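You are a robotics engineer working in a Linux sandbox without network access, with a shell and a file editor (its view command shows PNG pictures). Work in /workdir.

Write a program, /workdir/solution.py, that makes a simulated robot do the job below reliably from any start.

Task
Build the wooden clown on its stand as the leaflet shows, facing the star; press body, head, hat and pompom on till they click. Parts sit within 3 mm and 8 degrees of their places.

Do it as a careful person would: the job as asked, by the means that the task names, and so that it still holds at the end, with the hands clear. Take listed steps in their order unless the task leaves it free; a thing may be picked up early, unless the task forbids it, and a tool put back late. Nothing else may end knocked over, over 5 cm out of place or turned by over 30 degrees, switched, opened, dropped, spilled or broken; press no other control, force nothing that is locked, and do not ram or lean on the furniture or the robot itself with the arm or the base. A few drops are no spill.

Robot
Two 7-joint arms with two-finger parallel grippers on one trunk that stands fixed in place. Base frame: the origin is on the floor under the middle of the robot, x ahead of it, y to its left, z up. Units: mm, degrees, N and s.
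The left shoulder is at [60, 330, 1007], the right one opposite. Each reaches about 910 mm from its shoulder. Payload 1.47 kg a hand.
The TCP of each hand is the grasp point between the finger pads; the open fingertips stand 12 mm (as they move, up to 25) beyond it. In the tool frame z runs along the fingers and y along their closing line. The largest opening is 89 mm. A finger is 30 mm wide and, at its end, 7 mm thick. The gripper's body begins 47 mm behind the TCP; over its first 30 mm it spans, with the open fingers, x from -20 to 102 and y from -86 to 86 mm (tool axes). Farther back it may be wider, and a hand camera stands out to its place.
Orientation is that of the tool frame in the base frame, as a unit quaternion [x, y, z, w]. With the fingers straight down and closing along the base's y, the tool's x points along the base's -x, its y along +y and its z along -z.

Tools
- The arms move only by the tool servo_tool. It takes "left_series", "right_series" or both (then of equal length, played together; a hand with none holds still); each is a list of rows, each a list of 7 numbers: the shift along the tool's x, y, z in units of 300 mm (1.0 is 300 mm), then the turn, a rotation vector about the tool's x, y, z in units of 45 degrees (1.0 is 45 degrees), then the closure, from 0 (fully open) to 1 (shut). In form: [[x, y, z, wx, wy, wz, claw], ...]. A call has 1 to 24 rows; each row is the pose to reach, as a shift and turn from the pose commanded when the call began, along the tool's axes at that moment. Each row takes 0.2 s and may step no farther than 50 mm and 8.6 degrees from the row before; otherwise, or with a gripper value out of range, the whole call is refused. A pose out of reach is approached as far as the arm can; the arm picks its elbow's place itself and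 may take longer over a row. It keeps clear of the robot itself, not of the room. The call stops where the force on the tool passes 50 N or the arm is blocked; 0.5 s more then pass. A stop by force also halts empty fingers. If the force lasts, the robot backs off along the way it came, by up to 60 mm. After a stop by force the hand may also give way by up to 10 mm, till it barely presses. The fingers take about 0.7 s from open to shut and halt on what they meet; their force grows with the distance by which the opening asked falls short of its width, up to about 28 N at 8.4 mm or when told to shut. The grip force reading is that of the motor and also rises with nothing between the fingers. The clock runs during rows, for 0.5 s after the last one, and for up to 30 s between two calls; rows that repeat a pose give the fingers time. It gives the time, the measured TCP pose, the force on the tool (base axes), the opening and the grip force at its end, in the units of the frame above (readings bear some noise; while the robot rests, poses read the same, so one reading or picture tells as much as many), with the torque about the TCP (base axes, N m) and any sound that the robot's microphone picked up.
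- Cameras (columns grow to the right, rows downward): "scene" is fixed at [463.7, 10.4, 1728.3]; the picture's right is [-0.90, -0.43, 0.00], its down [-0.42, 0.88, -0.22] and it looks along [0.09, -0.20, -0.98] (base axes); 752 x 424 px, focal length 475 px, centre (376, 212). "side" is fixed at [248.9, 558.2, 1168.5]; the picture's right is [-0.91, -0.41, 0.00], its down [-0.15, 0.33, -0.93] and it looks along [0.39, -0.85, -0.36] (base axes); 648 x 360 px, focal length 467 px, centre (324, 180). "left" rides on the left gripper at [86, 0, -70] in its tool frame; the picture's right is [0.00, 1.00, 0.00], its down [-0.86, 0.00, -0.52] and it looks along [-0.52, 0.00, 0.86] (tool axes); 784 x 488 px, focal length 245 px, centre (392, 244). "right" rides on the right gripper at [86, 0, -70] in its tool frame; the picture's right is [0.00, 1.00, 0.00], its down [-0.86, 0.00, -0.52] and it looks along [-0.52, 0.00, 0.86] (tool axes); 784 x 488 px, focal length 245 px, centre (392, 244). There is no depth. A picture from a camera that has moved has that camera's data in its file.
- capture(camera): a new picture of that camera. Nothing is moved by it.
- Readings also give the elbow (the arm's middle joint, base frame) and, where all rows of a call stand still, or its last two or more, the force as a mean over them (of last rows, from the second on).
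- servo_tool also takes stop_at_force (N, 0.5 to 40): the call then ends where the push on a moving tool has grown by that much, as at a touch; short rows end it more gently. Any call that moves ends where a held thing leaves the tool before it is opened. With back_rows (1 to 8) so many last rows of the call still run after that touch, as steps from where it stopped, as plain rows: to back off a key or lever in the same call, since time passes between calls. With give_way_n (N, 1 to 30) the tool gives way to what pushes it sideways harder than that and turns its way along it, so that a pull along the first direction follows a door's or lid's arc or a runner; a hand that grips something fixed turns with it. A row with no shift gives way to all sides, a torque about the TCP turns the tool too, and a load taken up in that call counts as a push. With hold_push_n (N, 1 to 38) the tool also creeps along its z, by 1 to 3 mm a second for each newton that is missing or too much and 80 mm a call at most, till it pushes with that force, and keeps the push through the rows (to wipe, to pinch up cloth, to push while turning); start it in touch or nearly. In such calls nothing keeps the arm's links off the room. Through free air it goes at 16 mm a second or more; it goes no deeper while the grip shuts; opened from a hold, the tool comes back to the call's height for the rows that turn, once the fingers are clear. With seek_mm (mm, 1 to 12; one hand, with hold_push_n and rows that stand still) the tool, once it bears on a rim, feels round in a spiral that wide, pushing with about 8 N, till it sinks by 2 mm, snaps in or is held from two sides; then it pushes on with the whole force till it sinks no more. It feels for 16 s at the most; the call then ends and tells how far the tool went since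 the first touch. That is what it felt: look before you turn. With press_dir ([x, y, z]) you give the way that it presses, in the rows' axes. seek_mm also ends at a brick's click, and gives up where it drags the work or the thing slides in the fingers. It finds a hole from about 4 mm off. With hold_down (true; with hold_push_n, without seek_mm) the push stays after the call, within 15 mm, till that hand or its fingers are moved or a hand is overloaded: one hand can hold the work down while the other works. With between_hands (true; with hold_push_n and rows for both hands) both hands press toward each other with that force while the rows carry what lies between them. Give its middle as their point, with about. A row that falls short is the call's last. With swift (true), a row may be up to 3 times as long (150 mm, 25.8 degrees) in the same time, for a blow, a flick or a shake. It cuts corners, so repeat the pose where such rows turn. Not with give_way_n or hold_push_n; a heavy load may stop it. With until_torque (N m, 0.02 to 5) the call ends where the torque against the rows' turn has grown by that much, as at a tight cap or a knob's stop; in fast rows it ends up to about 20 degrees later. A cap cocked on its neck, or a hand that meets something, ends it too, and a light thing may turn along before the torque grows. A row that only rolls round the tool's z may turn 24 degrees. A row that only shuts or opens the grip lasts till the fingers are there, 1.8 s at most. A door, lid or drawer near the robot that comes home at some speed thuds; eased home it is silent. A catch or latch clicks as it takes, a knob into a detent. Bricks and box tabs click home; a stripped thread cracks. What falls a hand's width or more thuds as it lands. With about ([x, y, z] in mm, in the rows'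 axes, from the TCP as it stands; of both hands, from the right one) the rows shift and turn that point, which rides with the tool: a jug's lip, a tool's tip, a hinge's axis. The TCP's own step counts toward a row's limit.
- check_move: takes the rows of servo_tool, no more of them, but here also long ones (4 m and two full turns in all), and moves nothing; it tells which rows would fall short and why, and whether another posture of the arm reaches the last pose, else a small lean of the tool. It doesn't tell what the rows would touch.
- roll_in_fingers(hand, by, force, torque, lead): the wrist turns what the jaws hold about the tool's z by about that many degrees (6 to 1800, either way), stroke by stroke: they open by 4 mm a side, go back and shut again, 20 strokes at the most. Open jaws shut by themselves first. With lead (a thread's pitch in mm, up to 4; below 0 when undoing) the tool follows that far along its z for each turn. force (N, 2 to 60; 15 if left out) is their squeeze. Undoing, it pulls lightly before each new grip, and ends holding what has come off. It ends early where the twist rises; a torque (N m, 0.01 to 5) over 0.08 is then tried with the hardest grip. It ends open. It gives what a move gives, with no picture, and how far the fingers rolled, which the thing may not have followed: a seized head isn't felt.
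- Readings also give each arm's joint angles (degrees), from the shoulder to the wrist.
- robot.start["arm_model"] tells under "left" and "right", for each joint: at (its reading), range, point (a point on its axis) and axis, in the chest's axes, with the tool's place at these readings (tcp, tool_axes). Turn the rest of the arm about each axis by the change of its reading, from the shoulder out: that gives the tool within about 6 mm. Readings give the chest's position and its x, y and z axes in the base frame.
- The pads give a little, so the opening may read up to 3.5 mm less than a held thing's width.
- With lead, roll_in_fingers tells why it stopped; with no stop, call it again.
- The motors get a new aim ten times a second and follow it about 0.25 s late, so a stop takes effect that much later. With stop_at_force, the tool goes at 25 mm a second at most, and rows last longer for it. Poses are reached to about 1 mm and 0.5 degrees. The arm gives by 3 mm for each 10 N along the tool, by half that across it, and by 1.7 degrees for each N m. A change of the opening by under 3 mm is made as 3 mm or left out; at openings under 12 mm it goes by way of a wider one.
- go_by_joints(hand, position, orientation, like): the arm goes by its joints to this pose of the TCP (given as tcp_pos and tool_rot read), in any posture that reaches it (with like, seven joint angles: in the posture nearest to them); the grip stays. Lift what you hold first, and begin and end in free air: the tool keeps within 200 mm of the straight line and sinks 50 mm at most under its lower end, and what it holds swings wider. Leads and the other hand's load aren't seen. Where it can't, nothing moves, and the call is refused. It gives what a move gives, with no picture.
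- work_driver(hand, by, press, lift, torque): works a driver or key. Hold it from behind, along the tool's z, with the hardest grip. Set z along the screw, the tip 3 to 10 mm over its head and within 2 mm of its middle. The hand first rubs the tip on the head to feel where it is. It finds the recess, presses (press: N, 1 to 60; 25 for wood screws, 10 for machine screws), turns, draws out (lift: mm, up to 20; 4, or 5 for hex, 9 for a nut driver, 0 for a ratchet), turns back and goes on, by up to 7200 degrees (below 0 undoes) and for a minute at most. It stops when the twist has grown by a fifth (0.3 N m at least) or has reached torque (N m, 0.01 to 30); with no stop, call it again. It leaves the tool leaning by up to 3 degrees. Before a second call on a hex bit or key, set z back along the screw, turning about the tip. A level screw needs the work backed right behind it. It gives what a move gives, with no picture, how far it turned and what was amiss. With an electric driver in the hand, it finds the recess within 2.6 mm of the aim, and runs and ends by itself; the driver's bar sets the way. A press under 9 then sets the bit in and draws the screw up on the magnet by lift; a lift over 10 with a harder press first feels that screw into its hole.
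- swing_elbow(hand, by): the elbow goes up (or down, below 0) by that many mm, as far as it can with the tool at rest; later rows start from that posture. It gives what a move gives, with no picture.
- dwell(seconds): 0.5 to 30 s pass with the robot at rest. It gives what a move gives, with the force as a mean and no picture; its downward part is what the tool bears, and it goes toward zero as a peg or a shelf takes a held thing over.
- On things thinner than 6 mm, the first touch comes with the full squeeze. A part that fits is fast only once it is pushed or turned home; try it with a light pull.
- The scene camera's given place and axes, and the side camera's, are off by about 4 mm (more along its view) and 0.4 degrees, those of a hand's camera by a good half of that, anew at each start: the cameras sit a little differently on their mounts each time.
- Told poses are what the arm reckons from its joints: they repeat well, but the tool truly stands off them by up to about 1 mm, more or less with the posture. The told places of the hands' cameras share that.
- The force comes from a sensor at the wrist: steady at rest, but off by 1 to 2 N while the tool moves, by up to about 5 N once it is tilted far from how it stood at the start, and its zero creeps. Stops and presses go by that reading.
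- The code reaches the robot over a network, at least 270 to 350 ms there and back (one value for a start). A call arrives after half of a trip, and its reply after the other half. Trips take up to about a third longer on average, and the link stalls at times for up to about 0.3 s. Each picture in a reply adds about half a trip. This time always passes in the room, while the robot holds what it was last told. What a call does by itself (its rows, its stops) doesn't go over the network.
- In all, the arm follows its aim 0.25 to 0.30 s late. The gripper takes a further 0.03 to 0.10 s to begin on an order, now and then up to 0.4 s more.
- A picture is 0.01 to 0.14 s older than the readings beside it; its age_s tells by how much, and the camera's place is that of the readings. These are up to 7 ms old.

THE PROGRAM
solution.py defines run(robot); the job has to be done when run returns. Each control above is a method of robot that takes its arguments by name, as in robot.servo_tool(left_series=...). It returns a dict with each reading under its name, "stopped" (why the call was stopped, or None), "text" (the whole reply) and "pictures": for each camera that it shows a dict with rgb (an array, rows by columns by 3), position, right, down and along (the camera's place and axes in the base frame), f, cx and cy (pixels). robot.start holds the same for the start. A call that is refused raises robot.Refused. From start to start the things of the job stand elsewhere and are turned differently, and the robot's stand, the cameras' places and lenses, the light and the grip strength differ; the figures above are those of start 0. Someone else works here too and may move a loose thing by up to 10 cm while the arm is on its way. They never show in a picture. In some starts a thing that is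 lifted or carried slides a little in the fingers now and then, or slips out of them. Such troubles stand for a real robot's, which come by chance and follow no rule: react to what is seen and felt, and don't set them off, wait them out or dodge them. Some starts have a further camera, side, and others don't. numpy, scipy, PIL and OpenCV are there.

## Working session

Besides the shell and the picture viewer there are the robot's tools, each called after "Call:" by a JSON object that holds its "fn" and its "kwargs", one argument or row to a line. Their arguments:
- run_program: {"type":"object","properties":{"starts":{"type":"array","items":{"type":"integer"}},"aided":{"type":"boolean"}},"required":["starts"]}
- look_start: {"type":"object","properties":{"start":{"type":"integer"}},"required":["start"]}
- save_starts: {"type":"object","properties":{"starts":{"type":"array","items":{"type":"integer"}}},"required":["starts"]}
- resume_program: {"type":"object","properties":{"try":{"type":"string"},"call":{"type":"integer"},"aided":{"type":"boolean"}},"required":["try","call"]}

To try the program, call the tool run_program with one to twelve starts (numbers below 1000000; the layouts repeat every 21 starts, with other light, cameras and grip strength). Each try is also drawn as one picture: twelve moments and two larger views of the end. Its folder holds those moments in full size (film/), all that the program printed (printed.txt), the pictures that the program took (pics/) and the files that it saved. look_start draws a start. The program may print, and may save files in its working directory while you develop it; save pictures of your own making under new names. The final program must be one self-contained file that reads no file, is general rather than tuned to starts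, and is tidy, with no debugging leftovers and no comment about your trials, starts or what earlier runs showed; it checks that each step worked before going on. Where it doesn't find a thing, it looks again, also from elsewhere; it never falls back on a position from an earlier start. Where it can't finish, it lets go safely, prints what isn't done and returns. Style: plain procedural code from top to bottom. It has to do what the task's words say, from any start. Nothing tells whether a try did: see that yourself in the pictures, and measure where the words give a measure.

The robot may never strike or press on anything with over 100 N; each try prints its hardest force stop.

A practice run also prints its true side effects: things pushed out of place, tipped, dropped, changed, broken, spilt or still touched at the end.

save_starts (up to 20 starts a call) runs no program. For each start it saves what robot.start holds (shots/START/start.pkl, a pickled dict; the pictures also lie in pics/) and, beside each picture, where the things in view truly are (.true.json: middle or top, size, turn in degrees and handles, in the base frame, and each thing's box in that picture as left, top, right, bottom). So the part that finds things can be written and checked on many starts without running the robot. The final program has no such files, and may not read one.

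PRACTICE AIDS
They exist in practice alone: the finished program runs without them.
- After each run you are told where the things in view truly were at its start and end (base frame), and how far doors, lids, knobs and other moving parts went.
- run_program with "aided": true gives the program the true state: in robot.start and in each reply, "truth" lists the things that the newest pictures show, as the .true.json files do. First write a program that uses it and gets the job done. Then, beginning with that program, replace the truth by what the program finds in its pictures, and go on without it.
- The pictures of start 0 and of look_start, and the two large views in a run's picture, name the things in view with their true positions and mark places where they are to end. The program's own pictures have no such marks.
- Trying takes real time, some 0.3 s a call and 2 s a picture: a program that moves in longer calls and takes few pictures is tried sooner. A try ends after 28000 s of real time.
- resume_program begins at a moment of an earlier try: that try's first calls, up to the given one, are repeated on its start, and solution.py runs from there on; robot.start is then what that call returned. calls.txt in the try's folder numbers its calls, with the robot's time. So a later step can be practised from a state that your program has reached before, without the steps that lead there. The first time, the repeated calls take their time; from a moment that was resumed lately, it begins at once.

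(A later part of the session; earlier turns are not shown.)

```bash
cd /workdir && cat src/g_hands.py | head -420
```

```text
# ---------------------------------------------------------------- keeping track of things

STAND_LEEWAY = (np.eye(3), (2, 2, 0.3), (0.05, 0.05, 2))
CARRIER_LEEWAY = (np.eye(3), (1.5, 1.5, 1), (0.7, 0.7, 2))
PLACED_LEEWAY = (np.eye(3), (1, 1, 1.5), (2, 2, 8))
MARKED = (*SPINS, 'pompom')                                     # only small marks show how these lie
PLAIN = ('stand', 'shoe', 'body', 'head', 'arm', 'balloon')     # these show a sharp outline from all sides


def the(kind):
    return next(thing for thing in THINGS if thing['kind'] == kind)


def placed_things():
    return [thing for thing in THINGS if 'seat' in thing]


def is_missing(thing):
    """Whether the last fit showed that a thing is not where it was thought to be."""
    least = 0.55 if thing['kind'] == 'stand' else 0.42 if thing['kind'] in PLAIN else 0.3
    return thing['shown'] >= 25 and thing['support'] < least


def misfit(kind, pose, place):
    """How far a part is off a place: sideways, upward, tilted, and turned about the upright."""
    off = invert(place) @ pose
    if kind in TWO_SIDED and off[2, 2] < 0:
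        off = off @ flip(kind)
    return length(off[:2, 3]), off[2, 3], angle_between(off[:3, 2], UP), 0.0 if kind in ROUND else heading(off[:3, 0])


def aligned(kind, place, pose):
    """A place, turned as a round part already is."""
    if kind not in ROUND:
        return place
    place = place @ flip(kind) if kind in TWO_SIDED and pose[2, 2] < 0 else place
    return place @ frame(rotation=turn('Z', to_vector(place[:3, :3].T @ pose[:3, :3])[2]))


def place_of(kind, seat):
    """Where a seat is now: on what carries it, and turned as the stand has it."""
    stand, carrier = the('stand'), the(STEPS[kind]['carrier'])
    place = stand['pose'] @ seat
    if carrier is not stand:
        place[:3, 3] = (carrier['pose'] @ invert(carrier['seat']) @ seat)[:3, 3]
    return place


def views_of(spot, slopes, things=()):
    """Close pictures of a spot from several sides, each at its own angle from straight down."""
    pictures = []
    for hand in sorted(HANDS, key=lambda hand: length(spot - ARMS[hand]['pivots'][0])):
        if ARMS[hand]['load'] is None and len(pictures) < len(slopes):
            park(OTHER[hand])
            for i, slope in list(enumerate(slopes))[len(pictures):]:
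                azimuth = heading(spot - ARMS[hand]['pivots'][0]) + (-45, 45, 0)[i % 3]
                try:
                    pictures.append(watch(hand, spot, aim(azimuth, slope)[:, 2], things, pictures))
                except NoWay:
                    break
    return pictures


def check_presence(thing, picture):
    """Fits a thing to a new picture, if it is about where it was; else it counts as lost."""
    former = dict(thing)
    axes, shifts, turns = leeway_at_rest(thing)
    leeway = (axes, np.minimum(shifts, (4, 4, 0.4)), np.minimum(turns, (1.5, 1.5, 6)))
    fit([picture], [thing], [leeway], known_things(thing), anchor=picture['hand'])
    moved = length(centre_of(thing) - centre_of(former))
    log('still there?', thing['kind'], 'support %.2f of %d moved' % (thing['support'], thing['shown']), centre_of(thing) - centre_of(former), to_vector(thing['pose'][:3, :3] @ former['pose'][:3, :3].T), truth_error(thing))  # DEV
    if is_missing(thing) or moved > 8:
        thing.update(pose=former['pose'], lost='seat' not in thing, looked=False)
        raise Setback('the %s is not where it was' % thing['kind'])
    if thing['kind'] == 'stand':
        move_stand(former['pose'])


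def move_stand(former, but=()):
    """Carries the placed parts along with the stand."""
    for thing in placed_things():
        if all(thing is not other for other in but):
            thing['pose'] = the('stand')['pose'] @ invert(former) @ thing['pose']


def inspect(part):
    """Looks closely at how a loose part lies."""
    kind = part['kind']
    slopes = (62, 62, 62) if kind == 'shoe' else (55, 55, 10)[:2 + (kind in MARKED)]
    pictures = views_of(centre_of(part), slopes, [part])
    part['looked'] = True
    if pictures:
        around = known_things(part)
        rival = look_for(pictures, kind, around, centre_of(part), 25, anywhere=True)
        best = refine(pictures, dict(part), around)
        if rival and rival['score'] > best['score'] + 0.05 * (kind not in LYING):
            best = rival
        if kind in LYING:
            best = best_spin(pictures, best, around, MODELS[kind]['rests'])
        if kind == 'pompom':
            best['pose'] = set_on_table(kind, np.eye(3), centre_of(best), anywhere=True)
            turn_to_tufts(pictures, refine(pictures, best, around), around, 0.3)
            refine(pictures, best, around)
        best = settle(pictures, best, around)
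        part.update(pose=best['pose'], score=best['score'], lost=best['score'] < SURE[kind] - 0.3)
        log('inspected', kind, 'score %.2f' % best['score'], truth_error(part))  # DEV


def search(thing, pictures, near, reach):
    """Looks for a lost thing in some pictures, and closer at a doubtful find; tells whether it is found."""
    kind, former = thing['kind'], thing['pose']
    around = [other for other in known_things(thing) if kind != 'stand' or 'seat' not in other]
    finds = []
    for anywhere in (False, True)[:1 + (kind != 'stand')]:
        finds += filter(None, [look_for(pictures, kind, around, near, reach, anywhere, 10)])
        if finds and finds[0]['score'] > SURE[kind] and not thing.get('fallen'):
            break
    finds.sort(key=lambda find: -find['score'] - 0.05 * (find['pose'][2, 2] > 0.999))
    for i, find in enumerate(finds):
        fresh = i == 0 or length(centre_of(find) - centre_of(finds[0])) > 25
        if SURE[kind] - 0.55 < find['score'] < SURE[kind] and kind != 'stand' and fresh:
            THINGS.append(find)
            try:
                inspect(find)
            finally:
                THINGS.pop()
        if fresh and find['score'] > SURE[kind] - (0.3 if kind == 'stand' else 0.2):
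            log('found again', kind, centre_of(find), 'score %.2f' % find['score'], truth_error(find))  # DEV
            thing.update(pose=find['pose'], score=find['score'], lost=False, looked=find.get('looked', False))
            if 'seat' in thing and misfit(kind, thing['pose'], place_of(kind, thing['seat']))[0] > 4:
                del thing['seat']
            if kind == 'stand' and former is not None:
                move_stand(former)
            return True
    return False


def find_again(thing):
    """Looks for a lost thing: near where it was, keeping above wherever it may be now, then all over the table."""
    clutter = ROOM['clutter']
    try:
        if thing['pose'] is not None:
            spot = centre_of(thing) * [1, 1, 0] + (ROOM['top'] + 10) * UP
            tall = points_of([thing] + placed_things() * (thing['kind'] == 'stand'))[:, 2].max()
            lid = spot + np.mgrid[-130:131:13, -130:131:13, 0:1].reshape(3, -1).T
            lid[:, 2] = tall = ROOM['top'] + 45 if thing.get('fallen') else tall
            for arm in ARMS.values():
                lid = lid[distance_to(hand_pieces(arm['opening']), apply(invert(arm['pose']), lid)) > 30]
            ROOM['clutter'] = np.r_[clutter, lid[length(lid[:, :2] - spot[:2]) < 135]]
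            pictures = views_of(spot * [1, 1, 0] + (tall + 30) * UP, (25, 25, 10))
            ROOM['clutter'] = clutter
            if search(thing, pictures, spot, 190):
                return
        for hand in HANDS:
            put_away(hand)
        if not search(thing, sweep(25), np.zeros(3), np.inf):
            thing.update(lost='seat' not in thing, searches=thing.get('searches', 0) + 1)
            raise Setback('the %s is nowhere to be seen' % thing['kind'])
    finally:
        if not thing['lost']:
            clutter = clutter[distance_to(MODELS[thing['kind']]['core'], apply(invert(thing['pose']), clutter)) > 12]
        ROOM['clutter'] = clutter


def hold_leeway(hand, slide=1.0, twist=1.0):
    """How far a held part may be off, in units of a snug hold.  It slides down the pads, along the first axis."""
    across = ARMS[hand]['pose'][:3, 1]
    down = unit(across * across[2] - UP + 0.01 * ARMS[hand]['pose'][:3, 2])
    return (np.stack([down, across, np.cross(down, across)], 1), (1.1 * slide, 0.5, 0.7 + 0.4 * twist),
            (0.5 + 0.7 * twist, 1.2 * twist, 0.5 + 0.7 * twist))


def slid_pose(hand, pictures):
    """Of the poses to which a held part may have slid, the one that best agrees with the pictures."""
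    arm, count = ARMS[hand], 400
    grips, pads = arm['grip'][None], frame((fingertip(arm['opening']) - 6) * UP)
    for scale in (1, 0.6, 0.3, 0.15):
        steps = RNG.normal(0, scale, (count, 6)) * (4, 0.3, 4, 4, 18, 4)
        grips = pads @ frame(steps[:, :3], from_vector(steps[:, 3:])) @ invert(pads) @ np.resize(grips, (count, 4, 4))
        grips = grips[np.argsort(-likeness(pictures, arm['load']['kind'], arm['pose'] @ grips))[:10]]
    return arm['pose'] @ grips[0]


def measure_hold(hand, pictures):
    """Finds how a part sits in a hand, and tells whether it has slid much.  One picture only shows a clear slide."""
    arm = ARMS[hand]
    part, around = arm['load'], known_things(arm['load'])
    kind, settled = part['kind'], arm['pose'] @ arm['settled']
    best = snug = refine(pictures, dict(part, pose=settled), around, (4, 3, 2, 2), hand, hold_leeway(hand))
    margin = (0.03 if kind in PLAIN else 0.08) * (1 + (len(pictures) == 1))
    rivals = [(shifted(settled, 4 * hold_leeway(hand)[0][:, 0]), 1), (part['pose'], 6)]
    if kind == 'pompom':
        turned = dict(snug)
        if turn_to_tufts(pictures, turned, around, 1.2):
            best, rivals = refine(pictures, turned, around, (4, 3, 2, 2), hand, hold_leeway(hand, 2, 6)), []
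    elif snug['support'] < 0.7:
        rivals.append((slid_pose(hand, pictures), 6))
    for pose, twist in rivals:
        rival = refine(pictures, dict(part, pose=pose), around, (8, 6, 4, 3, 2), hand, hold_leeway(hand, 3, twist))
        log('  rival score %.2f support %.2f against %.2f %.2f' % (rival['score'], rival['support'], best['score'], best['support']), truth_error(rival))  # DEV
        if rival['support'] > max(best['support'] + margin, 0.5) and rival['score'] > best['score']:
            best = rival
    side, height, tilt, spin = misfit(kind, best['pose'], part['pose'])
    slid = length(centre_of(best) - centre_of(part)) > 4 or max(tilt, abs(spin)) > 11
    change = invert(arm['pose']) @ best['pose'] @ invert(arm['grip'])  # DEV
    log('hold', kind, len(pictures), 'support %.2f of %d score %.2f' % (best['support'], best['shown'], best['score']), 'shift', (centre_of(best) - centre_of(part)) @ arm['pose'][:3, :3], 'turn', to_vector(change[:3, :3]), truth_error(best), 'LOOSE' * (best is not snug), 'SLID' * int(slid), 'marked %.2f' % best['marked'] if kind in SPINS else '')  # DEV
    if is_missing(best):
        carry_loads(take_readings(LINK['robot'].dwell(seconds=1.5)))
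        if abs(arm['opening'] - arm['width']) > 4 or len(pictures) > 1 and best['support'] < 0.2:
            put_away(hand)
            raise Setback('the %s is not seen in the %s hand' % (kind, hand))
    elif best is not snug or len(pictures) > 1:
        arm['grip'], part['pose'] = invert(arm['pose']) @ best['pose'], best['pose']
        if best is not snug or len(pictures) > 2:
            arm['settled'] = arm['grip']
        return slid
    return False


def check_hold(hand, pictures):
    if measure_hold(hand, pictures):
        raise Setback('the %s has slid in the fingers' % ARMS[hand]['load']['kind'])


def measure_seat(part, seat, pictures, hand):
    """Fits a part with the stand and with what carries it; gives its seat in the base frame, as a hand reckons."""
    stand, carrier = the('stand'), the(STEPS[part['kind']]['carrier'])
    things = [part, stand] + [carrier] * (carrier is not stand)
    leeways = [hold_leeway(hand) if holder_of(part) else PLACED_LEEWAY, STAND_LEEWAY, CARRIER_LEEWAY]
    formers = [thing['pose'] for thing in things]
    fit(pictures, things, leeways[:len(things)], known_things(*things), (6, 4, 3, 2, 2), hand)
    log('  fitted', ' '.join('%s %.2f/%d %s' % (t['kind'], t['support'], t['shown'], truth_error(t)) for t in things), 'spread', part.get('spread', np.zeros(6)).round(1))  # DEV
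    if is_missing(carrier):
        if stand['support'] < 0.6:
            for thing, pose in zip(things, formers):
                thing['pose'] = pose
            stand['lost'] = True
            raise Setback('the stand is not where it was')
        things.pop()['pose'] = formers[2]
    move_stand(formers[1], things)
    if holder_of(part):
        ARMS[hand]['grip'] = invert(ARMS[hand]['pose']) @ part['pose']
    return place_of(part['kind'], seat)


def hanging_pose(kind, place, pictures):
    """Of the poses in which a part may hang on its peg, the one that best agrees with the pictures."""
    count, entry = 500, STEPS[kind]['entry']
    steps = np.c_[RNG.uniform(0, entry, count), RNG.normal(0, 3, (count, 2)), RNG.uniform(-180, 180, count)]
    steps[::2, 0] = 0
    for scale in (1, 0.4, 0):
        poses = place @ frame(np.clip(steps[:, :1], 0, entry + 2) * UP, turn('XYZ', *steps[:, 1:].T))
        order = np.argsort(-likeness(pictures, kind, poses))
        steps = steps[order[np.arange(count) % 10]] + RNG.normal(0, scale, (count, 4)) * (3, 3, 3, 8)
    return poses[order[0]]


def judge_seat(part, pictures):
    """Notes as a placed part's fault what the pictures show to be wrong with it; more lenient after each correction."""
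    kind, hand, around = part['kind'], pictures[0]['hand'], known_things(part)
    part['pose'] = place_of(kind, part['seat'])
    place = measure_seat(part, part['seat'], pictures, hand)
    if part['support'] < 0.75:
        rival = dict(kind=kind, pose=hanging_pose(kind, place, pictures))
        refine(pictures, rival, around, (4, 3, 2, 2), hand, (np.eye(3), (1, 1, 2), (4, 4, 8)))
        log('  hanging support %.2f against %.2f' % (rival['support'], part['support']), truth_error(rival))  # DEV
        if rival['support'] > max(part['support'] + 0.1, 0.5):
            part.update(pose=rival['pose'], support=rival['support'])
    if kind == 'head' and spin_to_marks(pictures, part, around):
        refine(pictures, part, around, (4, 3, 2, 2), hand, PLACED_LEEWAY)
    side, height, tilt, spin = misfit(kind, part['pose'], place)
    leniency = min(part.get('corrections', 0), 3)
    if is_missing(part) or side > 4 or tilt > 25:
        part['fault'] = 'is off its peg'
    elif abs(spin) > 3.5 + (0.5 if kind == 'arm' else 1.0) * leniency:
        part['fault'] = 'sits askew'
    elif kind == 'head' and part['marked'] < 0.25 and not leniency:
        part['fault'] = 'is not checked'
    elif kind in CLICKING and not part['clicked']:
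        part['fault'] = 'has not clicked'
    elif height > 2.1 + 0.3 * leniency:
        part['fault'] = 'sits askew'
    else:
        part['fault'] = None
    log('SEAT', kind, 'side %.1f height %.1f tilt %.1f spin %.1f' % (side, height, tilt, spin), part['fault'], 'TRUE', true_seat(part))  # DEV
    return place


# ---------------------------------------------------------------- handling

def go_to(hand, pose, posture):
    joints, reached = inverse(hand, pose, posture, 14)
    if not reached[0]:
        raise Setback('the %s arm does not reach' % hand)
    travel(hand, joints[0])


def feel_to(hand, goal, force=6.0, stride=5.0):
    """Moves the tool straight to a pose, or till it touches, and leaves no push; tells how far it stays short."""
    arm = ARMS[hand]
    free = arm['force']
    for _ in range(4):
        before = arm['pose'][:3, 3]
        stopped = glide(hand, [goal], stride, stop_at_force=force)['stopped']
        short = (goal - arm['pose'])[:3, 3]
        if not stopped or length(arm['pose'][:3, 3] - before) < 1.5:
            break
    if not stopped and length(short) > 1.2 and (free - arm['force']) @ unit(short) > 1.5:
        glide(hand, [shifted(arm['pose'], -0.8 * short)])
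    return length(short)


def press(hand):
    """Pushes straight down, harder and harder, until a click is heard or the hand slides; then eases off."""
    arm, clicks = ARMS[hand], LINK['clicks']
    start, free, asked = arm['pose'][:3, 3], arm['force'], np.zeros(3)
    for _ in range(24):
        step = -2.2 * UP + 0.3 * (arm['force'] - free) * [1, 1, 0]
        if glide(hand, [shifted(arm['pose'], step)], rest=1)['stopped']:
            return
        asked += step
        if LINK['clicks'] > clicks or start[2] - arm['pose'][2, 3] > 5.5 or (arm['force'] - free)[2] > 43:
            break
    log('pressed', 'F', arm['force'] - free, 'moved', arm['pose'][:3, 3] - start, 'asked', asked, 'CLICK' * (LINK['clicks'] > clicks))  # DEV
    glide(hand, [shifted(arm['pose'], 0.92 * (arm['pose'][:3, 3] - start - asked))], 6)


def roomy_opening(tool, width, obstacles):
    """The widest useful opening that leaves the fingers as much room as a narrow one."""
    openings = [min(width + extra, FULL_OPENING) for extra in (PLAY, 14, 22)]
    gaps = [min(hand_gap(np.array([tool, backed(tool, 20)]), opening, obstacles, 5).min(),
                room_gap(apply(tool, hand_points(opening))).min() + 3) for opening in openings]
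    return [opening for opening, gap in zip(openings, gaps) if gap >= min(gaps[0], 4)][-1]


def reach_for(part, move):
    """Brings the open hand before a part and looks; gives the tool's pose for the grip."""
    hand, former = move['hand'], move['place']
    tool, part['pose'] = former @ move['grip'], former
    park(OTHER[hand])
    go_to_open(hand, tool, move['posture'], roomy_opening(tool, move['width'], obstacles_besides(part)))
    check_presence(part, snapshot(hand))
    change = part['pose'] @ invert(former)
    pads = backed(tool, 5 - fingertip(move['width']))[:3, 3]
    swing = turn('Z', 0 if part['kind'] in ROUND else to_vector(change[:3, :3])[2])
    return frame(apply(change, pads[None])[0] * [1, 1, 0] + pads * UP, swing) @ shifted(tool, -pads)


def go_to_open(hand, tool, posture, opening):
    """Brings a hand with some opening to where it comes in from; it travels with the narrower opening."""
    if opening < ARMS[hand]['opening']:
        get_clear(hand)
        set_opening(hand, opening)
    go_to(hand, backed(tool, BACK_OFF), posture)
    if opening > ARMS[hand]['opening'] + 1:
        set_opening(hand, opening)


def come_in(hand, tool):
    """Comes in along the fingers; tells whether they got there."""
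    glide(hand, [backed(tool, BACK_OFF - 12)])
    short = feel_to(hand, tool)
    if 1.0 < short < 4:
        glide(hand, [shifted(ARMS[hand]['pose'], UP)])
    return short < 4


def take_hold(hand, part, tool, width):
    arm = ARMS[hand]
    start = arm['pose']
    if come_in(hand, tool):
        set_opening(hand, 0)
        log('gripped', part['kind'], 'opening', arm['opening'], 'of', width)  # DEV
        if max(EMPTY, width - 14) < arm['opening'] < width + 5:
            across = arm['pose'][:3, 1]
            part['pose'] = shifted(part['pose'], across * (across @ (arm['pose'] - tool)[:3, 3]))
            grip = invert(arm['pose']) @ part['pose']
            arm.update(load=part, grip=grip, settled=grip, width=width, since=part.get('setbacks', 0))
            return
        set_opening(hand, max(width, arm['opening']) + PLAY)
    glide(hand, [start])
    part.update(misses=part.get('misses', 0) + 1, looked=False, fallen=True)
    raise Setback('the %s hand got no hold of the %s' % (hand, part['kind']))


def let_go(hand):
    """Opens the fingers a little and backs off along them."""
    arm = ARMS[hand]
    arm['load'] = None
    set_opening(hand, max(arm['width'], arm['opening']) + PLAY)
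    glide(hand, [backed(arm['pose'], BACK_OFF)], 10)


def put_away(hand, count=400):
    """Lays what a hand holds onto a free spot of the table, as low as it can lie while it is in the fingers."""
    arm = ARMS[hand]
    part = arm['load']
    if part is None:
        return
    park(OTHER[hand])
    kind, spots = part['kind'], free_spots(part, 4) or [arm['pose'][:3, 3]]
    axes = aim(RNG.uniform(-90, 90, count), RNG.uniform(0, 55, count), RNG.uniform(0, 360, count))
    tools = set_on_table(kind, axes @ arm['grip'][:3, :3], np.resize(spots, (count, 3))) @ invert(arm['grip'])
    corners = np.concatenate([piece['corners'] for piece in hand_pieces(arm['width'])])
    tools = shifted(tools, np.maximum(0, ROOM['top'] + 4 - apply(tools, corners)[..., 2].min(1))[:, None] * UP)
    costs, postures = rate(hand, tools, np.full(count, arm['width']), obstacles_besides(part), LIFT)
    costs += centre_of(dict(part, pose=tools @ arm['grip']))[:, 2] / 2
    goal = shifted(arm['pose'], (ROOM['top'] + 20 - arm['pose'][2, 3]) * UP)
    for i in np.argsort(costs)[:min(6, np.isfinite(costs).sum())]:
        try:
            go_to(hand, shifted(tools[i], LIFT * UP), postures[i])
        except NoWay:
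            continue
        goal = shifted(tools[i], -2 * UP)
        break
    feel_to(hand, goal, 3)
    let_go(hand)
    part.update(lost=True, fallen=True, misses=0)
```

```bash
cd /workdir && sed -n 420,640p src/g_hands.py
```

```text
def shove(part, move):
    hand = move['hand']
    park(OTHER[hand])
    go_to_open(hand, move['tool'], move['posture'], 0)
    if come_in(hand, move['tool']):
        feel_to(hand, shifted(ARMS[hand]['pose'], move['stroke']))
    pushed = (ARMS[hand]['pose'] - move['tool'])[:3, 3] @ unit(move['stroke'])
    clear = shifted(ARMS[hand]['pose'], -3 * unit(move['stroke']))
    glide(hand, [clear, backed(clear, BACK_OFF)], 10)
    part.update(pose=shifted(part['pose'], max(0, pushed - 8) * unit(move['stroke'])), lost=True, fallen=True, misses=0)


def pick(part, move):
    hand = move['hand']
    take_hold(hand, part, reach_for(part, move), move['width'])
    way = part['pose'][:3, 2] if part['kind'] == 'balloon' and part['pose'][2, 2] > 0.9 else UP
    glide(hand, [shifted(ARMS[hand]['pose'], LIFT * way)], 8)
    check_hold(hand, [snapshot(hand)])


def set_down(part, move):
    hand = move['hand']
    arm = ARMS[hand]
    park(OTHER[hand])
    go_to(hand, shifted(move['place'] @ invert(arm['grip']), LIFT * UP), move['posture'])
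    check_hold(hand, [snapshot(hand)])
    tool = move['place'] @ invert(arm['grip'])
    tool = shifted(tool, max(0, 1 - room_gap(apply(tool, hand_points(arm['opening']))).min()) * UP)
    glide(hand, [shifted(tool, 15 * UP)])
    feel_to(hand, shifted(tool, -UP), 4, 3)
    let_go(hand)
    part.update(pose=move['place'], looked=False, fallen=abs(move['place'][2, 2]) < 0.999)
    check_presence(part, snapshot(hand))


def meeting_place(part, move):
    """A pose of the part, low over a free stretch of table, at which both hands can hold it; with their postures."""
    taker, giver = move['hand'], OTHER[move['hand']]
    grips = {giver: invert(ARMS[giver]['grip']), taker: move['grip']}
    widths = {giver: ARMS[giver]['width'], taker: move['width']}
    across = unit(grips['right'][:3, 2] - grips['left'][:3, 2])
    count, obstacles = 1500, obstacles_besides(part)
    axes = (from_vector(RNG.normal(0, 22, (count, 3)) * [1, 0, 1]) @ turn('Y', RNG.uniform(0, 360, count))
            @ Rotation.align_vectors([0, 1, 0], across)[0].as_matrix())
    spots = RNG.uniform((ROOM['front'] + 50, -300, 60), (700, 150, 230), (count, 3)) + ROOM['top'] * UP
    places = frame(spots - axes @ MODELS[part['kind']]['middle'], axes)
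    flat = obstacles[thin_out(obstacles * [1, 1, 0], 12), :2]
    costs = ((spots[:, 2] - ROOM['top']) / 50 + np.maximum(0, 600 - spots[:, 0]) / 40
             + np.maximum(0, 60 - length(spots[:, None, :2] - flat).min(1)) / 30)
    live, postures = np.arange(count), {hand: np.zeros((count, 7)) for hand in HANDS}
    for hand in HANDS:
        tools = places[live] @ grips[hand]
        cost, postures[hand][live] = rate(hand, tools, np.full(len(live), widths[hand]), obstacles, 0, alone=True)
        costs[live] += cost + np.where(hand_gap(tools, widths[hand], obstacles, 30) > 25, 0, np.inf)
        live = live[np.isfinite(costs[live])]
    if len(live):
        live = live[arm_gaps('right', postures['right'][live], obstacles, postures['left'][live]) > 15]
    if not len(live):
        raise Setback('the hands find no place to meet')
    best = live[costs[live].argmin()]
    log('meeting', spots[best], 'cost %.1f' % costs[best], len(live), 'tools', [(places[best] @ grips[h])[:3, 2] for h in HANDS])  # DEV
    return places[best], {hand: postures[hand][best] for hand in HANDS}


def pass_over(part, move):
    taker, giver = move['hand'], OTHER[move['hand']]
    place, postures = meeting_place(part, move)
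    park(taker)
    travel(giver, postures[giver])
    fingers = hand_points(ARMS[giver]['width'] + PLAY)
    tool = part['pose'] @ move['grip']
    go_to_open(taker, tool, postures[taker], roomy_opening(tool, move['width'], apply(ARMS[giver]['pose'], fingers)))
    pictures = [snapshot(hand) for hand in HANDS]
    check_hold(giver, pictures)
    if hand_gap((part['pose'] @ move['grip'])[None], ARMS[taker]['opening'], apply(ARMS[giver]['pose'], fingers))[0] < 0:
        raise Setback('the fingers are in the way of each other')
    seen = refine(pictures, dict(part), known_things(part), (3, 2, 2), taker, (np.eye(3), (3, 3, 3), (1, 1, 1)))
    ARMS[giver]['load'], part['pose'] = None, seen['pose']
    try:
        take_hold(taker, part, seen['pose'] @ move['grip'], move['width'])
    except Setback:
        ARMS[giver]['load'] = part
        raise
    let_go(giver)
    check_hold(taker, [snapshot(hand) for hand in HANDS])


def side_views(hand, part, spot, coming):
    """Pictures of a held part and the peg at a spot, taken from two sides by the free hand."""
    pictures, carrier = [], the(STEPS[part['kind']]['carrier'])
    for side in (-35, 35):
        ideal = aim(heading(spot - ARMS[hand]['pivots'][0]) + side, 70)[:, 2]
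        try:
            pictures.append(watch(hand, spot + 5 * UP, ideal, [part, carrier], pictures, coming))
        except NoWay:
            break
    return pictures


def line_up(hand, part, seat, pictures):
    """Brings a held part just over its peg, looking again after each correction; gives the tool's pose at the seat."""
    arm, kind = ARMS[hand], part['kind']
    watching = bool(pictures)
    for _ in range(4):
        pictures = pictures + [snapshot(hand)]
        check_hold(hand, pictures)
        tool = aligned(kind, measure_seat(part, seat, pictures, hand), part['pose']) @ invert(arm['grip'])
        above = shifted(tool, (STEPS[kind]['entry'] + 4) * UP)
        shift, swing = (above - arm['pose'])[:3, 3], length(to_vector(above[:3, :3] @ arm['pose'][:3, :3].T))
        log('  line up: shift', shift, 'swing %.1f' % swing)  # DEV
        glide(hand, [shifted(above, 4 * UP)] * int(length(shift[:2]) > 2 or swing > 5) + [above], 10)
        if length((arm['pose'] - above)[:2, 3]) > 0.3:
            glide(hand, [above])
        if length(shift) < 2 and swing < 4:
            break
        pictures = [snapshot(OTHER[hand])] if watching else []
    return tool


def lower_onto(hand, part, seat, tool, drop):
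    """Slides a held part down its peg, to a height of drop over its seat, and makes sure that it is on."""
    arm, kind = ARMS[hand], part['kind']
    entry, clicks = STEPS[kind]['entry'], LINK['clicks']
    tool = shifted(tool, RNG.normal(0, min(0.4 * part.get('misses', 0), 1), 3) * [1, 1, 0])
    if feel_to(hand, shifted(tool, max(drop, entry - 7) * UP), 4, 1.5) < 4.5:
        feel_to(hand, shifted(tool, drop * UP), 6, 4)
    for _ in range(3):
        pictures = [snapshot(each) for each in HANDS]
        measure_hold(hand, pictures)
        place = measure_seat(part, seat, pictures, hand)
        side, height, tilt, spin = misfit(kind, part['pose'], place)
        log('descended', kind, 'side %.1f height %.1f of %.0f tilt %.1f spin %.1f' % (side, height, drop, tilt, spin), 'hand', (arm['pose'] - tool)[:3, 3], 'F', arm['force'])  # DEV
        if LINK['clicks'] == clicks and (side > 3.5 or height > entry - 2.5 or tilt > 25):
            break
        middle, upright = centre_of(part) if kind in ROUND else part['pose'][:3, 3], aligned(kind, place, part['pose'])
        swing = upright[:3, :3] @ part['pose'][:3, :3].T if tilt > 4 else turn('Z', -spin)
        goal = frame(middle, swing) @ shifted(arm['pose'], -middle)
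        if tilt > 4 or abs(spin) > 1.5:
            feel_to(hand, goal)
        down = height < drop + 3 + 1.5 * (kind in CLICKING) or LINK['clicks'] > clicks
        if down or feel_to(hand, shifted(goal, (drop - height) * UP), 8, 3) < 2:
            return
    else:
        if kind != 'shoe' or height < 25:
            return
    glide(hand, [shifted(arm['pose'], (tool[2, 3] + entry + HOVER - arm['pose'][2, 3]) * UP)], 6)
    part['misses'] = part.get('misses', 0) + 1
    raise Setback('the %s missed its peg' % kind)


def mount(part, move):
    hand, stand, kind = move['hand'], the('stand'), part['kind']
    arm, entry, clicks = ARMS[hand], STEPS[kind]['entry'], LINK['clicks']
    seat = min(free_seats(kind), key=lambda seat: misfit(kind, move['place'], place_of(kind, seat))[0])
    drop = max(0, misfit(kind, move['place'], place_of(kind, seat))[1])
    tool = move['place'] @ invert(arm['grip'])
    coming = inverse(hand, np.array([tool, backed(tool, BACK_OFF)]), move['posture'], 14)[0]
    park(OTHER[hand])
    try:
        go_to(hand, shifted(tool, (entry - drop + HOVER) * UP), move['posture'])
        check_presence(stand, snapshot(hand))
        pictures = side_views(OTHER[hand], part, place_of(kind, seat)[:3, 3] + entry * UP, coming)
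        lower_onto(hand, part, seat, line_up(hand, part, seat, pictures), drop)
        if DEV.get('peg press'): clicks += 1  # DEV
        if kind in CLICKING and LINK['clicks'] == clicks:
            press(hand)
        let_go(hand)
    finally:
        if not holder_of(part) and misfit(kind, part['pose'], place_of(kind, seat))[0] < 8:    # let go, or slipped out
            part.update(seat=seat, pose=place_of(kind, seat), clicked=LINK['clicks'] > clicks, lost=False,
                        fault='is not checked')
    judge_seat(part, [snapshot(hand), snapshot(OTHER[hand])])


def straighten(part, place):
    """Takes a placed part again, and turns it and pushes it to where it belongs."""
    kind = part['kind']
    move = plan_touch(part, *grips_for(part), aligned(kind, place, part['pose']))
    hand, clicks = move['hand'], LINK['clicks']
    take_hold(hand, part, reach_for(part, move), move['width'])
    goal = aligned(kind, place, part['pose']) @ invert(ARMS[hand]['grip'])
    feel_to(hand, shifted(goal, max(0, misfit(kind, part['pose'], place)[1]) * UP), 8, 2)
    feel_to(hand, goal, 8, 2)
    if kind in CLICKING and not part['clicked'] and LINK['clicks'] == clicks:
        press(hand)
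    let_go(hand)
    part.update(pose=place, clicked=part['clicked'] or LINK['clicks'] > clicks)


def press_home(part, place):
    """Presses on the top of a placed part with the fingertips, which hold its peg between them."""
    move = plan_touch(part, *pressing_grips(part['kind']), part['pose'])
    hand, clicks = move['hand'], LINK['clicks']
    ARMS[hand]['width'] = move['width']
    if come_in(hand, reach_for(part, move)):
        set_opening(hand, 0)
        press(hand)
    let_go(hand)
    part.update(pose=place, clicked=LINK['clicks'] > clicks, misses=part.get('misses', 0) + 1)


def put_right(part):
    """Takes a closer look at a placed part that seems faulty, and mends what this shows."""
    pictures = views_of(centre_of(part), (68, 55, 20)[:2 + (part['kind'] in SPINS)], [part])
    place = judge_seat(part, pictures) if pictures else part['pose']
    if part['fault']:
        part['corrections'] = part.get('corrections', 0) + 1
    if part['fault'] == 'is off its peg':
        part.update(lost=True, fallen=True)
    elif part['fault'] == 'has not clicked':
        press_home(part, place)
    elif part['fault'] == 'sits askew':
        straighten(part, place)
```

```bash
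cd /workdir && cat src/f_plan.py
```

```text
# ---------------------------------------------------------------- planning grips

TIP_SPOTS = ((0, 5.2), (0, 3.8), (11.2, 3.5), (-11.2, 3.5))    # on the pad: off its middle, and back from its tip
DEEP_SPOTS = ((0, 12), (0, 6), (8, 7), (-8, 7))
PINCHES = dict(     # where the pads meet a part, its width there, their closing line, an axis it may turn about, a cost
    shoe=[((0, 0, 6.5), 20.8, 0, None, 0), ((0, -9.4, 5.2), 23.0, 0, None, 0), ((0, -18.8, 5.2), 23.0, 0, None, 0.5),
          ((0, -10, 5.2), 40.9, 1, None, 2.5)],
    frill=[((0, 0, 6.5), 25.8, 0, None, 0)],
    bead=[((0, 0, 12), 25.6, 0, None, 0)],
    body=[((0, 0, 18), 58.4, 0, None, 0), ((0, 0, 18), 37.6, 1, None, 0)],
    arm=[((3, 0, 8), 15.0, 1, 0, 1.5), ((18, 0, 8), 14.2, 1, 0, 0), ((28, 0, 8), 13.6, 1, 0, 0),
         ((19.1, 0, 8), 53.8, 0, None, 1.5)],
    ruff=[((0, 0, 6.5), 53.0, 0, None, 0)],
    head=[((0, 0, 20), 46.4, 0, 2, 0)],
    hair=[((0, 0, 6.5), 44.0, 0, None, 0)],
    hat=[((0, 0, 6.5), 29.0, 0, None, 0)],
    pompom=[((0, 0, 6.5), 17.0, 0, None, 0)],
    balloon=[((0, 0, 101), 26.7, 0, None, 0), ((0, 0, 64), 4.9, 0, None, 0), ((0, 0, 45), 4.9, 0, None, 0)])
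PLAY = 8.0             # by so much the fingers open wider than a part, at least
BACK_OFF = 45.0        # from so far back along the fingers a hand comes in
HOVER = 14.0           # so high over its peg a part is lined up
LIFT = 35.0            # so high a part is raised before it is carried off
REGRIP_COST = 7.0


def grips_for(part):
    """Ways to hold a part: the tool's poses in the part's frame, the widths held, and a cost for slight holds."""
    kind, up = part['kind'], part['pose'][2, :3]
    spots = np.array(DEEP_SPOTS if kind in ('bead', 'body', 'head', 'balloon') else TIP_SPOTS, float)
    pitches = np.arange(0, 181 if kind in ROUND else 360, 15.0)
    found = []
    for middle, width, closing, axis, toll in PINCHES[kind]:
        lines = np.eye(3)[[closing]]
        if axis is not None:
            level = unit(np.cross(np.eye(3)[axis], up + 1e-3))
            lines = from_vector(np.arange(0, 180, 15.0)[:, None] * np.eye(3)[axis]) @ level
        down = np.eye(3)[2 if axis is None else axis] * -1
        axes = np.stack([np.cross(lines, down), lines, np.tile(down, (len(lines), 1))], -1)
        axes = (axes[:, None, None] @ turn('YZ', pitches[:, None], np.array([0, 180]))).reshape(-1, 3, 3)
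        held = frame(np.c_[-spots[:, 0], 0 * spots[:, 0], spots[:, 1] - fingertip(width)])
        tools = (frame(middle, axes[:, None]) @ held).reshape(-1, 4, 4)
        slight = np.tile(4 / np.minimum(15 - np.abs(spots[:, 0]), spots[:, 1]), len(axes))
        if kind == 'arm':
            pin = apply(invert(tools), MODELS[kind]['marks'])
            slight += 2 * ((np.abs(pin[..., 0]) < 17) & (pin[..., 2] < fingertip(width) + 2)).mean(1)
        fits = hand_gap(tools, width + 4, MODELS[kind]['points'][::2], 2) > 0.8
        found.append((tools[fits], np.full(fits.sum(), width), slight[fits] + toll))
    return [np.concatenate(column) for column in zip(*found)]


def odd_grips(part, count=1000):
    """Like grips_for, for a part that is hard to get at: any way from above in which the pads squeeze it squarely."""
    model = MODELS[part['kind']]
    points = model['points'][thin_out(model['points'], 2 + model['radius'] / 20)]
    tilts, lying = RNG.uniform(0, 75, count), apply(part['pose'], points)
    rolls = RNG.choice([0, 180], count) + RNG.uniform(-90, 90, count) * np.minimum(1, 12 / (tilts + 1))
    axes = aim(RNG.uniform(-90, 90, count), tilts, rolls)
    tips = lying[RNG.integers(len(points), size=(2, count))].mean(0)
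    tips += (axes @ RNG.uniform((-14, 0, 0), (14, 0, 12), (count, 3))[..., None])[..., 0]
    tips[:, 2] = np.maximum(tips[:, 2], lying[:, 2].min() + 2 + np.abs(axes[:, 2, :2]) @ (15.5, 22))
    tips, axes = apply(invert(part['pose']), tips), part['pose'][:3, :3].T @ axes
    local = apply(invert(frame(tips, axes)), points)
    margins = np.minimum(15 - np.abs(local[..., 0]), -local[..., 2])
    across = np.where((margins > 0) & (local[..., 2] > -38), local[..., 1], np.nan)
    across[:, 0] = np.where(np.isnan(across).all(1), 0, across[:, 0])
    sides = np.nanmin(across, 1), np.nanmax(across, 1)
    touching = [np.abs(across - side[:, None]) < 0.7 for side in sides]
    first, second = ((local * touch[..., None]).sum(1) / touch.sum(1)[:, None] for touch in touching)
    margins = np.minimum(*[np.where(touch, margins, 0).max(1) for touch in touching])
    widths = np.ceil((sides[1] - sides[0]) / 2) * 2
    skews = angle_between(second - first, (0, 1, 0))
    good = (margins > 3) & (skews < 22) & (widths > 3) & (widths < 70)
    tips, axes, widths = (tips + axes[:, :, 1] * (sides[0] + sides[1])[:, None] / 2)[good], axes[good], widths[good]
    tools = backed(frame(tips, axes), fingertip(widths)[:, None])
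    fits = np.zeros(len(tools), bool)
    for width in np.unique(widths):
        fits[widths == width] = hand_gap(tools[widths == width], width + 4, points, 2) > 0.8
    slight = 2 + (4 / np.maximum(margins, 1) + skews / 10)[good] + length(tips - model['middle']) / 15
    return tools[fits], widths[fits], slight[fits]


def flip(kind):
    """Turns a two-sided ring over, in its own frame."""
    return frame(2 * MODELS[kind]['middle'][2] * UP, turn('X', 180))


def alike_poses(kind, pose):
    """All the poses in which a part fills the same place."""
    if kind not in ROUND:
        return pose[None]
    up = pose[2, :3]
    spins = frame(rotation=turn('Z', np.arange(0, 360, 15.0) + (heading(up) + 90 if abs(up[2]) < 0.9 else 0)))
    return pose @ (np.r_[spins, spins @ flip(kind)] if kind in TWO_SIDED and up[2] < 0.7 else spins)


def rate(hand, tools, widths, obstacles, rise, alone=False):
    """What it costs a hand to hold something at each tool pose, to back off and to rise; and its postures."""
    costs, postures = np.full(len(tools), np.inf), np.zeros((len(tools), 7))
    wrists = backed(tools, 250)[:, :3, 3]
    near = np.flatnonzero((length(wrists - ARMS[hand]['pivots'][1]) < 740) & (room_gap(wrists) > 55))
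    smear = np.concatenate([obstacles - drop * UP for drop in np.linspace(0, rise, int(rise / 5) + 2)])
    smear = np.concatenate([obstacles, smear[thin_out(smear, 3)]])
    smear = smear[smear[:, 2] > ROOM['top']]
    for width in np.unique(widths[near]):
        live = near[widths[near] == width]
        for opening in (width, width + PLAY):
            corners = np.concatenate([piece['corners'] for piece in hand_pieces(opening)])
            live = live[room_gap(apply(tools[live], corners[:16])).min(1) > 1]
            live = live[room_gap(apply(tools[live], corners[16:])).min(1) > 3]
        if not len(live):
            continue
        joints, reached = inverse(hand, tools[live])
        live, joints = live[reached], joints[reached]
        gaps = np.full(len(live), 12.0)
        for opening in (width + PLAY, width):
            gaps = np.minimum(gaps, hand_gap(tools[live], opening, smear, 12))
            live, joints, gaps = live[gaps > 1], joints[gaps > 1], gaps[gaps > 1]
        if not len(live):
            continue
        fine = hand_gap(backed(tools[live], BACK_OFF / 2), width + PLAY, obstacles, 12) > 1
        effort, room = 0, 60
        for poses in (tools[live], backed(tools[live], BACK_OFF), shifted(tools[live], rise * UP)):
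            moved, reached = inverse(hand, poses, joints, 9)
            fine &= reached & (np.abs(moved - joints).max(1) < 40)
            effort = np.maximum(effort, strain(moved))
            room = np.minimum(room, arm_gaps(hand, moved, obstacles, None if alone else ARMS[OTHER[hand]]['parked']))
        sight = angle_between(tools[live, :3, :3] @ (-1, 0, 1), -UP)
        cost = (4 * effort + 3 * np.maximum(0, 1 - gaps / 8) ** 2 + 3 * np.maximum(0, 1 - room / 40) ** 2
                + 0.5 * (sight / 45) ** 2)
        costs[live], postures[live] = np.where(fine & (room > 8), cost, np.inf), joints
    return costs, postures


def rate_places(hand, places, grips, widths, obstacles, rise):
    """For rows of alike part poses and some grips: the least costs, with their part poses and postures."""
    tools = places[:, None] @ grips[None, :, None]
    costs, postures = rate(hand, tools.reshape(-1, 4, 4), np.broadcast_to(widths[:, None], tools.shape[:3]).ravel(),
                           obstacles, rise)
    costs = costs.reshape(tools.shape[:3])
    row, grip, best = np.arange(len(places))[:, None], np.arange(len(grips)), costs.argmin(2)
    return costs.min(2), places[row, best], postures.reshape(costs.shape + (7,))[row, grip, best]


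def holder_of(part):
    return next((hand for hand in HANDS if ARMS[hand]['load'] is part), None)


def obstacles_besides(part):
    return np.concatenate([points_of([thing for thing in standing_things() if thing is not part]), ROOM['clutter']])


def rate_seats(hand, part, seats, grips, widths):
    """Like rate_places, for the best of some seats.  A ring may be let go higher up its peg, at a cost."""
    kind, obstacles, entry = part['kind'], obstacles_besides(part), STEPS[part['kind']]['entry']
    costs, places, postures = np.full(len(grips), np.inf), np.zeros((len(grips), 4, 4)), np.zeros((len(grips), 7))
    highest = 22 if kind == 'shoe' else (entry - 7) * (kind in LOOSE)
    for drop in [drop for drop in (0, 6, 13, 22, 33) if drop <= highest]:
        toll = np.sqrt(drop / 4) * (1 if kind in ROUND else 2.5)
        open_ = np.flatnonzero(costs > toll + 1)
        rows = np.concatenate([alike_poses(kind, shifted(seat, drop * UP)) for seat in seats])[None]
        cost, place, posture = (column[0] for column in
                                rate_places(hand, rows, grips[open_], widths[open_], obstacles, entry - drop + HOVER))
        better = cost + toll < costs[open_]
        chosen = open_[better]
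        costs[chosen], places[chosen], postures[chosen] = cost[better] + toll, place[better], posture[better]
    return costs, places, postures


def free_spots(part, count):
    """Roomy spots on the table, within easy reach."""
    spots = np.mgrid[ROOM['front'] + 65:730:12, ROOM['wall'] + 110:170:12].reshape(2, -1).T
    taken = obstacles_besides(part)
    room = length(spots[:, None] - taken[thin_out(taken * [1, 1, 0], 6), :2]).min(1) - MODELS[part['kind']]['radius']
    worth = np.where(room > 8, np.minimum(room, 50) - length(spots - (600, -90)) / 12, -np.inf)
    found = []
    while len(found) < count and np.isfinite(worth.max()):
        found.append(np.r_[spots[worth.argmax()], 0])
        worth[length(spots - found[-1][:2]) < 90] = -np.inf
    return found


def resting_places(part):
    """Rows of alike poses in which a part may be set down, and what each costs."""
    kind = part['kind']
    rests, others = [np.eye(3)] * (kind not in ('arm', 'balloon')), MODELS[kind]['rests']
    while len(others) and len(rests) < 4:
        close = angle_between(others[:, None, 2], others[:, 2]) < 25
        common = close.sum(1).argmax()
        if all(angle_between(others[common, 2], rest[2]) > 40 for rest in rests) and not (
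                kind in ROUND and any(abs(others[common, 2, 2] - rest[2, 2]) < 0.3 for rest in rests)):
            rests.append(others[common])
        others = others[~close[common]]
    rows, costs = [], []
    for spot in free_spots(part, 3):
        for rest in rests:
            flat = abs(rest[2, 2]) > 0.95
            for yaw in [0] if flat and kind in ROUND else range(0, 360, 30):
                rows.append(alike_poses(kind, set_on_table(kind, turn('Z', yaw) @ rest, spot)))
                costs.append(0.0 if flat else 2.0)
    widest = max(map(len, rows), default=1)
    return np.array([np.resize(row, (widest, 4, 4)) for row in rows]).reshape(-1, widest, 4, 4), np.array(costs)


def rate_meetings(grips, widths):
    """For each pair of grips what it costs that both hands hold the part at once."""
    gaps = np.full((len(grips), len(grips)), -1.0)
    apart = angle_between(grips[:, None, :3, 2], grips[:, :3, 2])
    for width in np.unique(widths):
        for i in np.flatnonzero(widths == width):
            others = np.flatnonzero(apart[i] > 80)
            points = hand_points(width + PLAY)
            points = apply(grips[i], points[(points[:, 2] > -12) | (np.arange(len(points)) % 4 == 0)])
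            for other in np.unique(widths[others]):
                same = others[widths[others] == other]
                gaps[i, same] = hand_gap(grips[same], other + PLAY, points, 10)
    gaps = np.minimum(gaps, gaps.T)
    return np.where(gaps > 2.5, 4 * np.maximum(0, 1 - gaps / 9) ** 2 + ((apart - 150) / 60) ** 2, np.inf)


def first_holds(part, rounds=12):
    """Grips, their widths, their costs as later grips, and for each hand their rating as the first grip."""
    grips, widths, slight = grips_for(part)
    hand = holder_of(part)
    if hand:
        grips, widths = np.r_[[invert(ARMS[hand]['grip'])], grips], np.r_[ARMS[hand]['width'], widths]
        costs = np.r_[0, np.full(len(slight), np.inf)]
        return grips, widths, np.r_[np.inf, slight], {hand: [costs], OTHER[hand]: [costs + np.inf]}
    obstacles, plain = obstacles_besides(part), len(grips)
    picks = rate_picks(part, alike_poses(part['kind'], part['pose']), grips, widths, slight, obstacles)
    if min(picks[hand][0].min() for hand in HANDS) > 6:
        odd = [np.concatenate(column) for column in zip(*[odd_grips(part) for _ in range(rounds)])]
        more = rate_picks(part, part['pose'][None], *odd, obstacles)
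        grips, widths, slight = map(np.concatenate, zip((grips, widths, slight), odd))
        picks = {hand: list(map(np.concatenate, zip(picks[hand], more[hand]))) for hand in HANDS}
    slight[plain:] = np.inf
    return grips, widths, slight, picks


def rate_picks(part, poses, grips, widths, slight, obstacles):
    """For each hand, how well some grips lift a part from where it lies.  After misses, chance has a say."""
    picks = {}
    for hand in HANDS:
        costs, places, postures = (column[0] for column in rate_places(hand, poses[None], grips, widths, obstacles, LIFT))
        picks[hand] = [costs + slight + part.get('misses', 0) * RNG.random(len(grips)), places, postures]
    return picks


def plan_moves(part, seats, shun_hold=False):
    """The cheapest way that takes a part to a seat, by way of other grips if need be, up to where it is let go.

    A move names an action ('pick', 'pass', 'set down' or 'mount'), the hand, the grip with its
    width and, except for passing, the part's pose and the arm's posture.  There are no moves if
    there is no way.  A hold that is shunned is changed before the part is mounted.
    """
    grips, widths, slight, picks = first_holds(part)
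    index = np.flatnonzero(np.isfinite(np.minimum(*[picks[hand][0] for hand in HANDS])))
    if not len(index):
        return []
    for regrip in (False, True):
        if regrip:
            spare = RNG.permutation(np.flatnonzero(np.isfinite(slight)))[:900]
            ranks = [picks[hand][0] for hand in HANDS] + [np.full(len(grips), np.inf) for hand in HANDS]
            for hand, rank in zip(HANDS, ranks[2:]):
                rank[spare] = rate_seats(hand, part, seats, grips[spare], widths[spare])[0] + slight[spare]
            best = [np.argsort(rank + 1.5 * RNG.random(len(rank)))[:min(50, np.isfinite(rank).sum())] for rank in ranks]
            index = np.unique(np.concatenate(best + [spare[:50]]))
        mounts = {hand: rate_seats(hand, part, seats, grips[index], widths[index]) for hand in HANDS}
        if shun_hold:
            mounts[holder_of(part)][0][0] = np.inf
        ways = {hand: mounts[hand][0][None] for hand in HANDS}
        if regrip:
            places, tolls = resting_places(part)
            rests = {hand: rate_places(hand, places, grips[index], widths[index], obstacles_besides(part), LIFT)
                     for hand in HANDS}
            meetings = rate_meetings(grips[index], widths[index])
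            for _ in range(3):
                onward = {hand: ways[hand].min(0) + slight[index] + REGRIP_COST for hand in HANDS}
                from_rest = tolls + np.minimum(*[(rests[hand][0] + onward[hand]).min(1) for hand in HANDS])
                ways = {hand: np.r_[mounts[hand][0][None], meetings.T + onward[OTHER[hand]][:, None],
                                    rests[hand][0] + from_rest[:, None]] for hand in HANDS}
        totals = np.array([picks[hand][0][index] + ways[hand].min(0) for hand in HANDS])
        if totals.min() < REGRIP_COST + 3 * (not holder_of(part)):
            break
    if not np.isfinite(totals.min()):
        return []
    hand, i = HANDS[totals.min(1).argmin()], totals.min(0).argmin()
    log('plan', part['kind'], hand, 'total %.1f' % totals.min(), 'first %.1f' % picks[hand][0][index[i]], 'grips', len(grips), len(index))  # DEV
    moves = [] if holder_of(part) else [move_of('pick', hand, grips, widths, picks[hand], index[i])]
    while 0 < ways[hand][:, i].argmin() <= len(index):
        hand, i = OTHER[hand], ways[hand][:, i].argmin() - 1
        moves.append(dict(action='pass', hand=hand, grip=grips[index[i]], width=widths[index[i]]))
    row = ways[hand][:, i].argmin() - 1 - len(index)
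    action, rated = ('mount', mounts[hand]) if row < 0 else ('set down', [column[row] for column in rests[hand]])
    return moves + [move_of(action, hand, grips[index], widths[index], rated, i)]


def move_of(action, hand, grips, widths, rated, i):
    return dict(action=action, hand=hand, grip=grips[i], width=widths[i], place=rated[1][i], posture=rated[2][i])


def plan_shove(part, stroke=45.0, count=300):
    """The best push with the shut fingertips that takes a hemmed-in part to where it can be gripped."""
    model, start, middle = MODELS[part['kind']], part['pose'], centre_of(part)
    obstacles, own, choices = obstacles_besides(part), points_of([part]), []
    near = obstacles[(length(obstacles - middle) < model['radius'] + stroke + 20)]
    for way in turn('Z', np.arange(0, 360, 30.0))[:, :, 0]:
        path = shifted(start, np.linspace(0, stroke, 8)[:, None] * way)
        gaps = distance_to(model['core'], apply(invert(path), near)).min(1, initial=20)
        end = own + stroke * way
        if gaps.min() < min(gaps[0], 2) - 1 or edge_gap(end).min() < 8 or end[:, 0].min() < ROOM['front'] + 45:
            continue
        axes = aim(RNG.uniform(0, 360, count), RNG.uniform(0, 60, count), RNG.uniform(0, 360, count))
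        axes = axes[axes[:, :, 2] @ way > -0.3]
        behind = RNG.uniform(8, 25, (len(axes), 1))
        tools = backed(frame(middle - way * (behind + ((middle - own) @ way).max()), axes), fingertip(0))
        tips = apply(tools, np.concatenate([piece['corners'] for piece in hand_pieces(0)[:2]]))
        tools = shifted(tools, (own[:, 2].min() + 2.5 - tips[..., 2].min(1))[:, None] * UP)
        strokes, shut, rated = (stroke + behind - 8) * way, np.zeros(len(tools)), []
        for hand in HANDS:
            costs, postures = rate(hand, tools, shut, np.r_[obstacles, own], 0)
            for share in (0.3, 0.65, 1):
                live = np.isfinite(costs)
                costs[live] += rate(hand, shifted(tools, share * strokes)[live], shut[live], obstacles, 0)[0] / 3
            costs += 3 * (1 - np.abs(way @ axes[:, :, :2]).max(1)) + 2 * RNG.random(len(costs))
            i = costs.argmin()
            rated.append(dict(action='shove', cost=costs[i], hand=hand, tool=tools[i], posture=postures[i], stroke=strokes[i]))
        move = min(rated, key=lambda move: move['cost'])
        if np.isfinite(move['cost']):
            part['pose'] = path[-1]
            move['cost'] += 2 * min(12, *[rating[0].min() for rating in first_holds(part)[3].values()])
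            part['pose'] = start
            choices.append(move)
            log('shove', heading(way).round(), move['hand'], 'cost %.1f' % move['cost'])  # DEV
    if not choices:
        raise Setback('no hand gets at the %s' % part['kind'])
    return min(choices, key=lambda move: move['cost'])


def plan_touch(part, grips, widths, slight, goal):
    """The best of some grips for taking a placed part where it is, and moving it a little to a goal."""
    lying, obstacles = alike_poses(part['kind'], part['pose'])[None], obstacles_besides(part)
    change, choices = goal @ invert(part['pose']), []
    for hand in HANDS:
        rated = [column[0] for column in rate_places(hand, lying, grips, widths, obstacles, 0)]
        costs = rated[0] + slight + part.get('misses', 0) * RNG.random(len(grips))
        live = np.flatnonzero(np.isfinite(costs))
        costs[live] += rate(hand, change @ rated[1][live] @ grips[live], widths[live], obstacles, 0)[0]
        choices.append((costs.min(), move_of('pick', hand, grips, widths, rated, costs.argmin())))
    cost, move = min(choices, key=lambda choice: choice[0])
    log('plan touch', part['kind'], move['hand'], 'cost %.1f' % cost, 'tilt %.0f' % angle_between((move['place'] @ move['grip'])[:3, 2], -UP))  # DEV
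    if not np.isfinite(cost):
        raise Setback('no hand gets at the %s in its place' % part['kind'])
    return move


def pressing_grips(kind):
    """Grips of the peg on top of a part in which the lowest edges of the fingertips bear on the part."""
    height, width = CLICKING[kind]
    azimuths, tilts, rolls = np.array(np.meshgrid(np.arange(0, 1 if kind in ROUND else 360, 15.0),
                                                  np.arange(10, 51, 10.0), (0.0, 180.0))).reshape(3, -1)
    corners = np.c_[np.where(rolls == 0, -14, 14), 0 * rolls, 0 * rolls + fingertip(width)]
    grips = frame((height + 1.2) * UP, aim(azimuths, tilts, rolls)) @ frame(-corners)
    return grips, np.full(len(grips), width), tilts / 15
```

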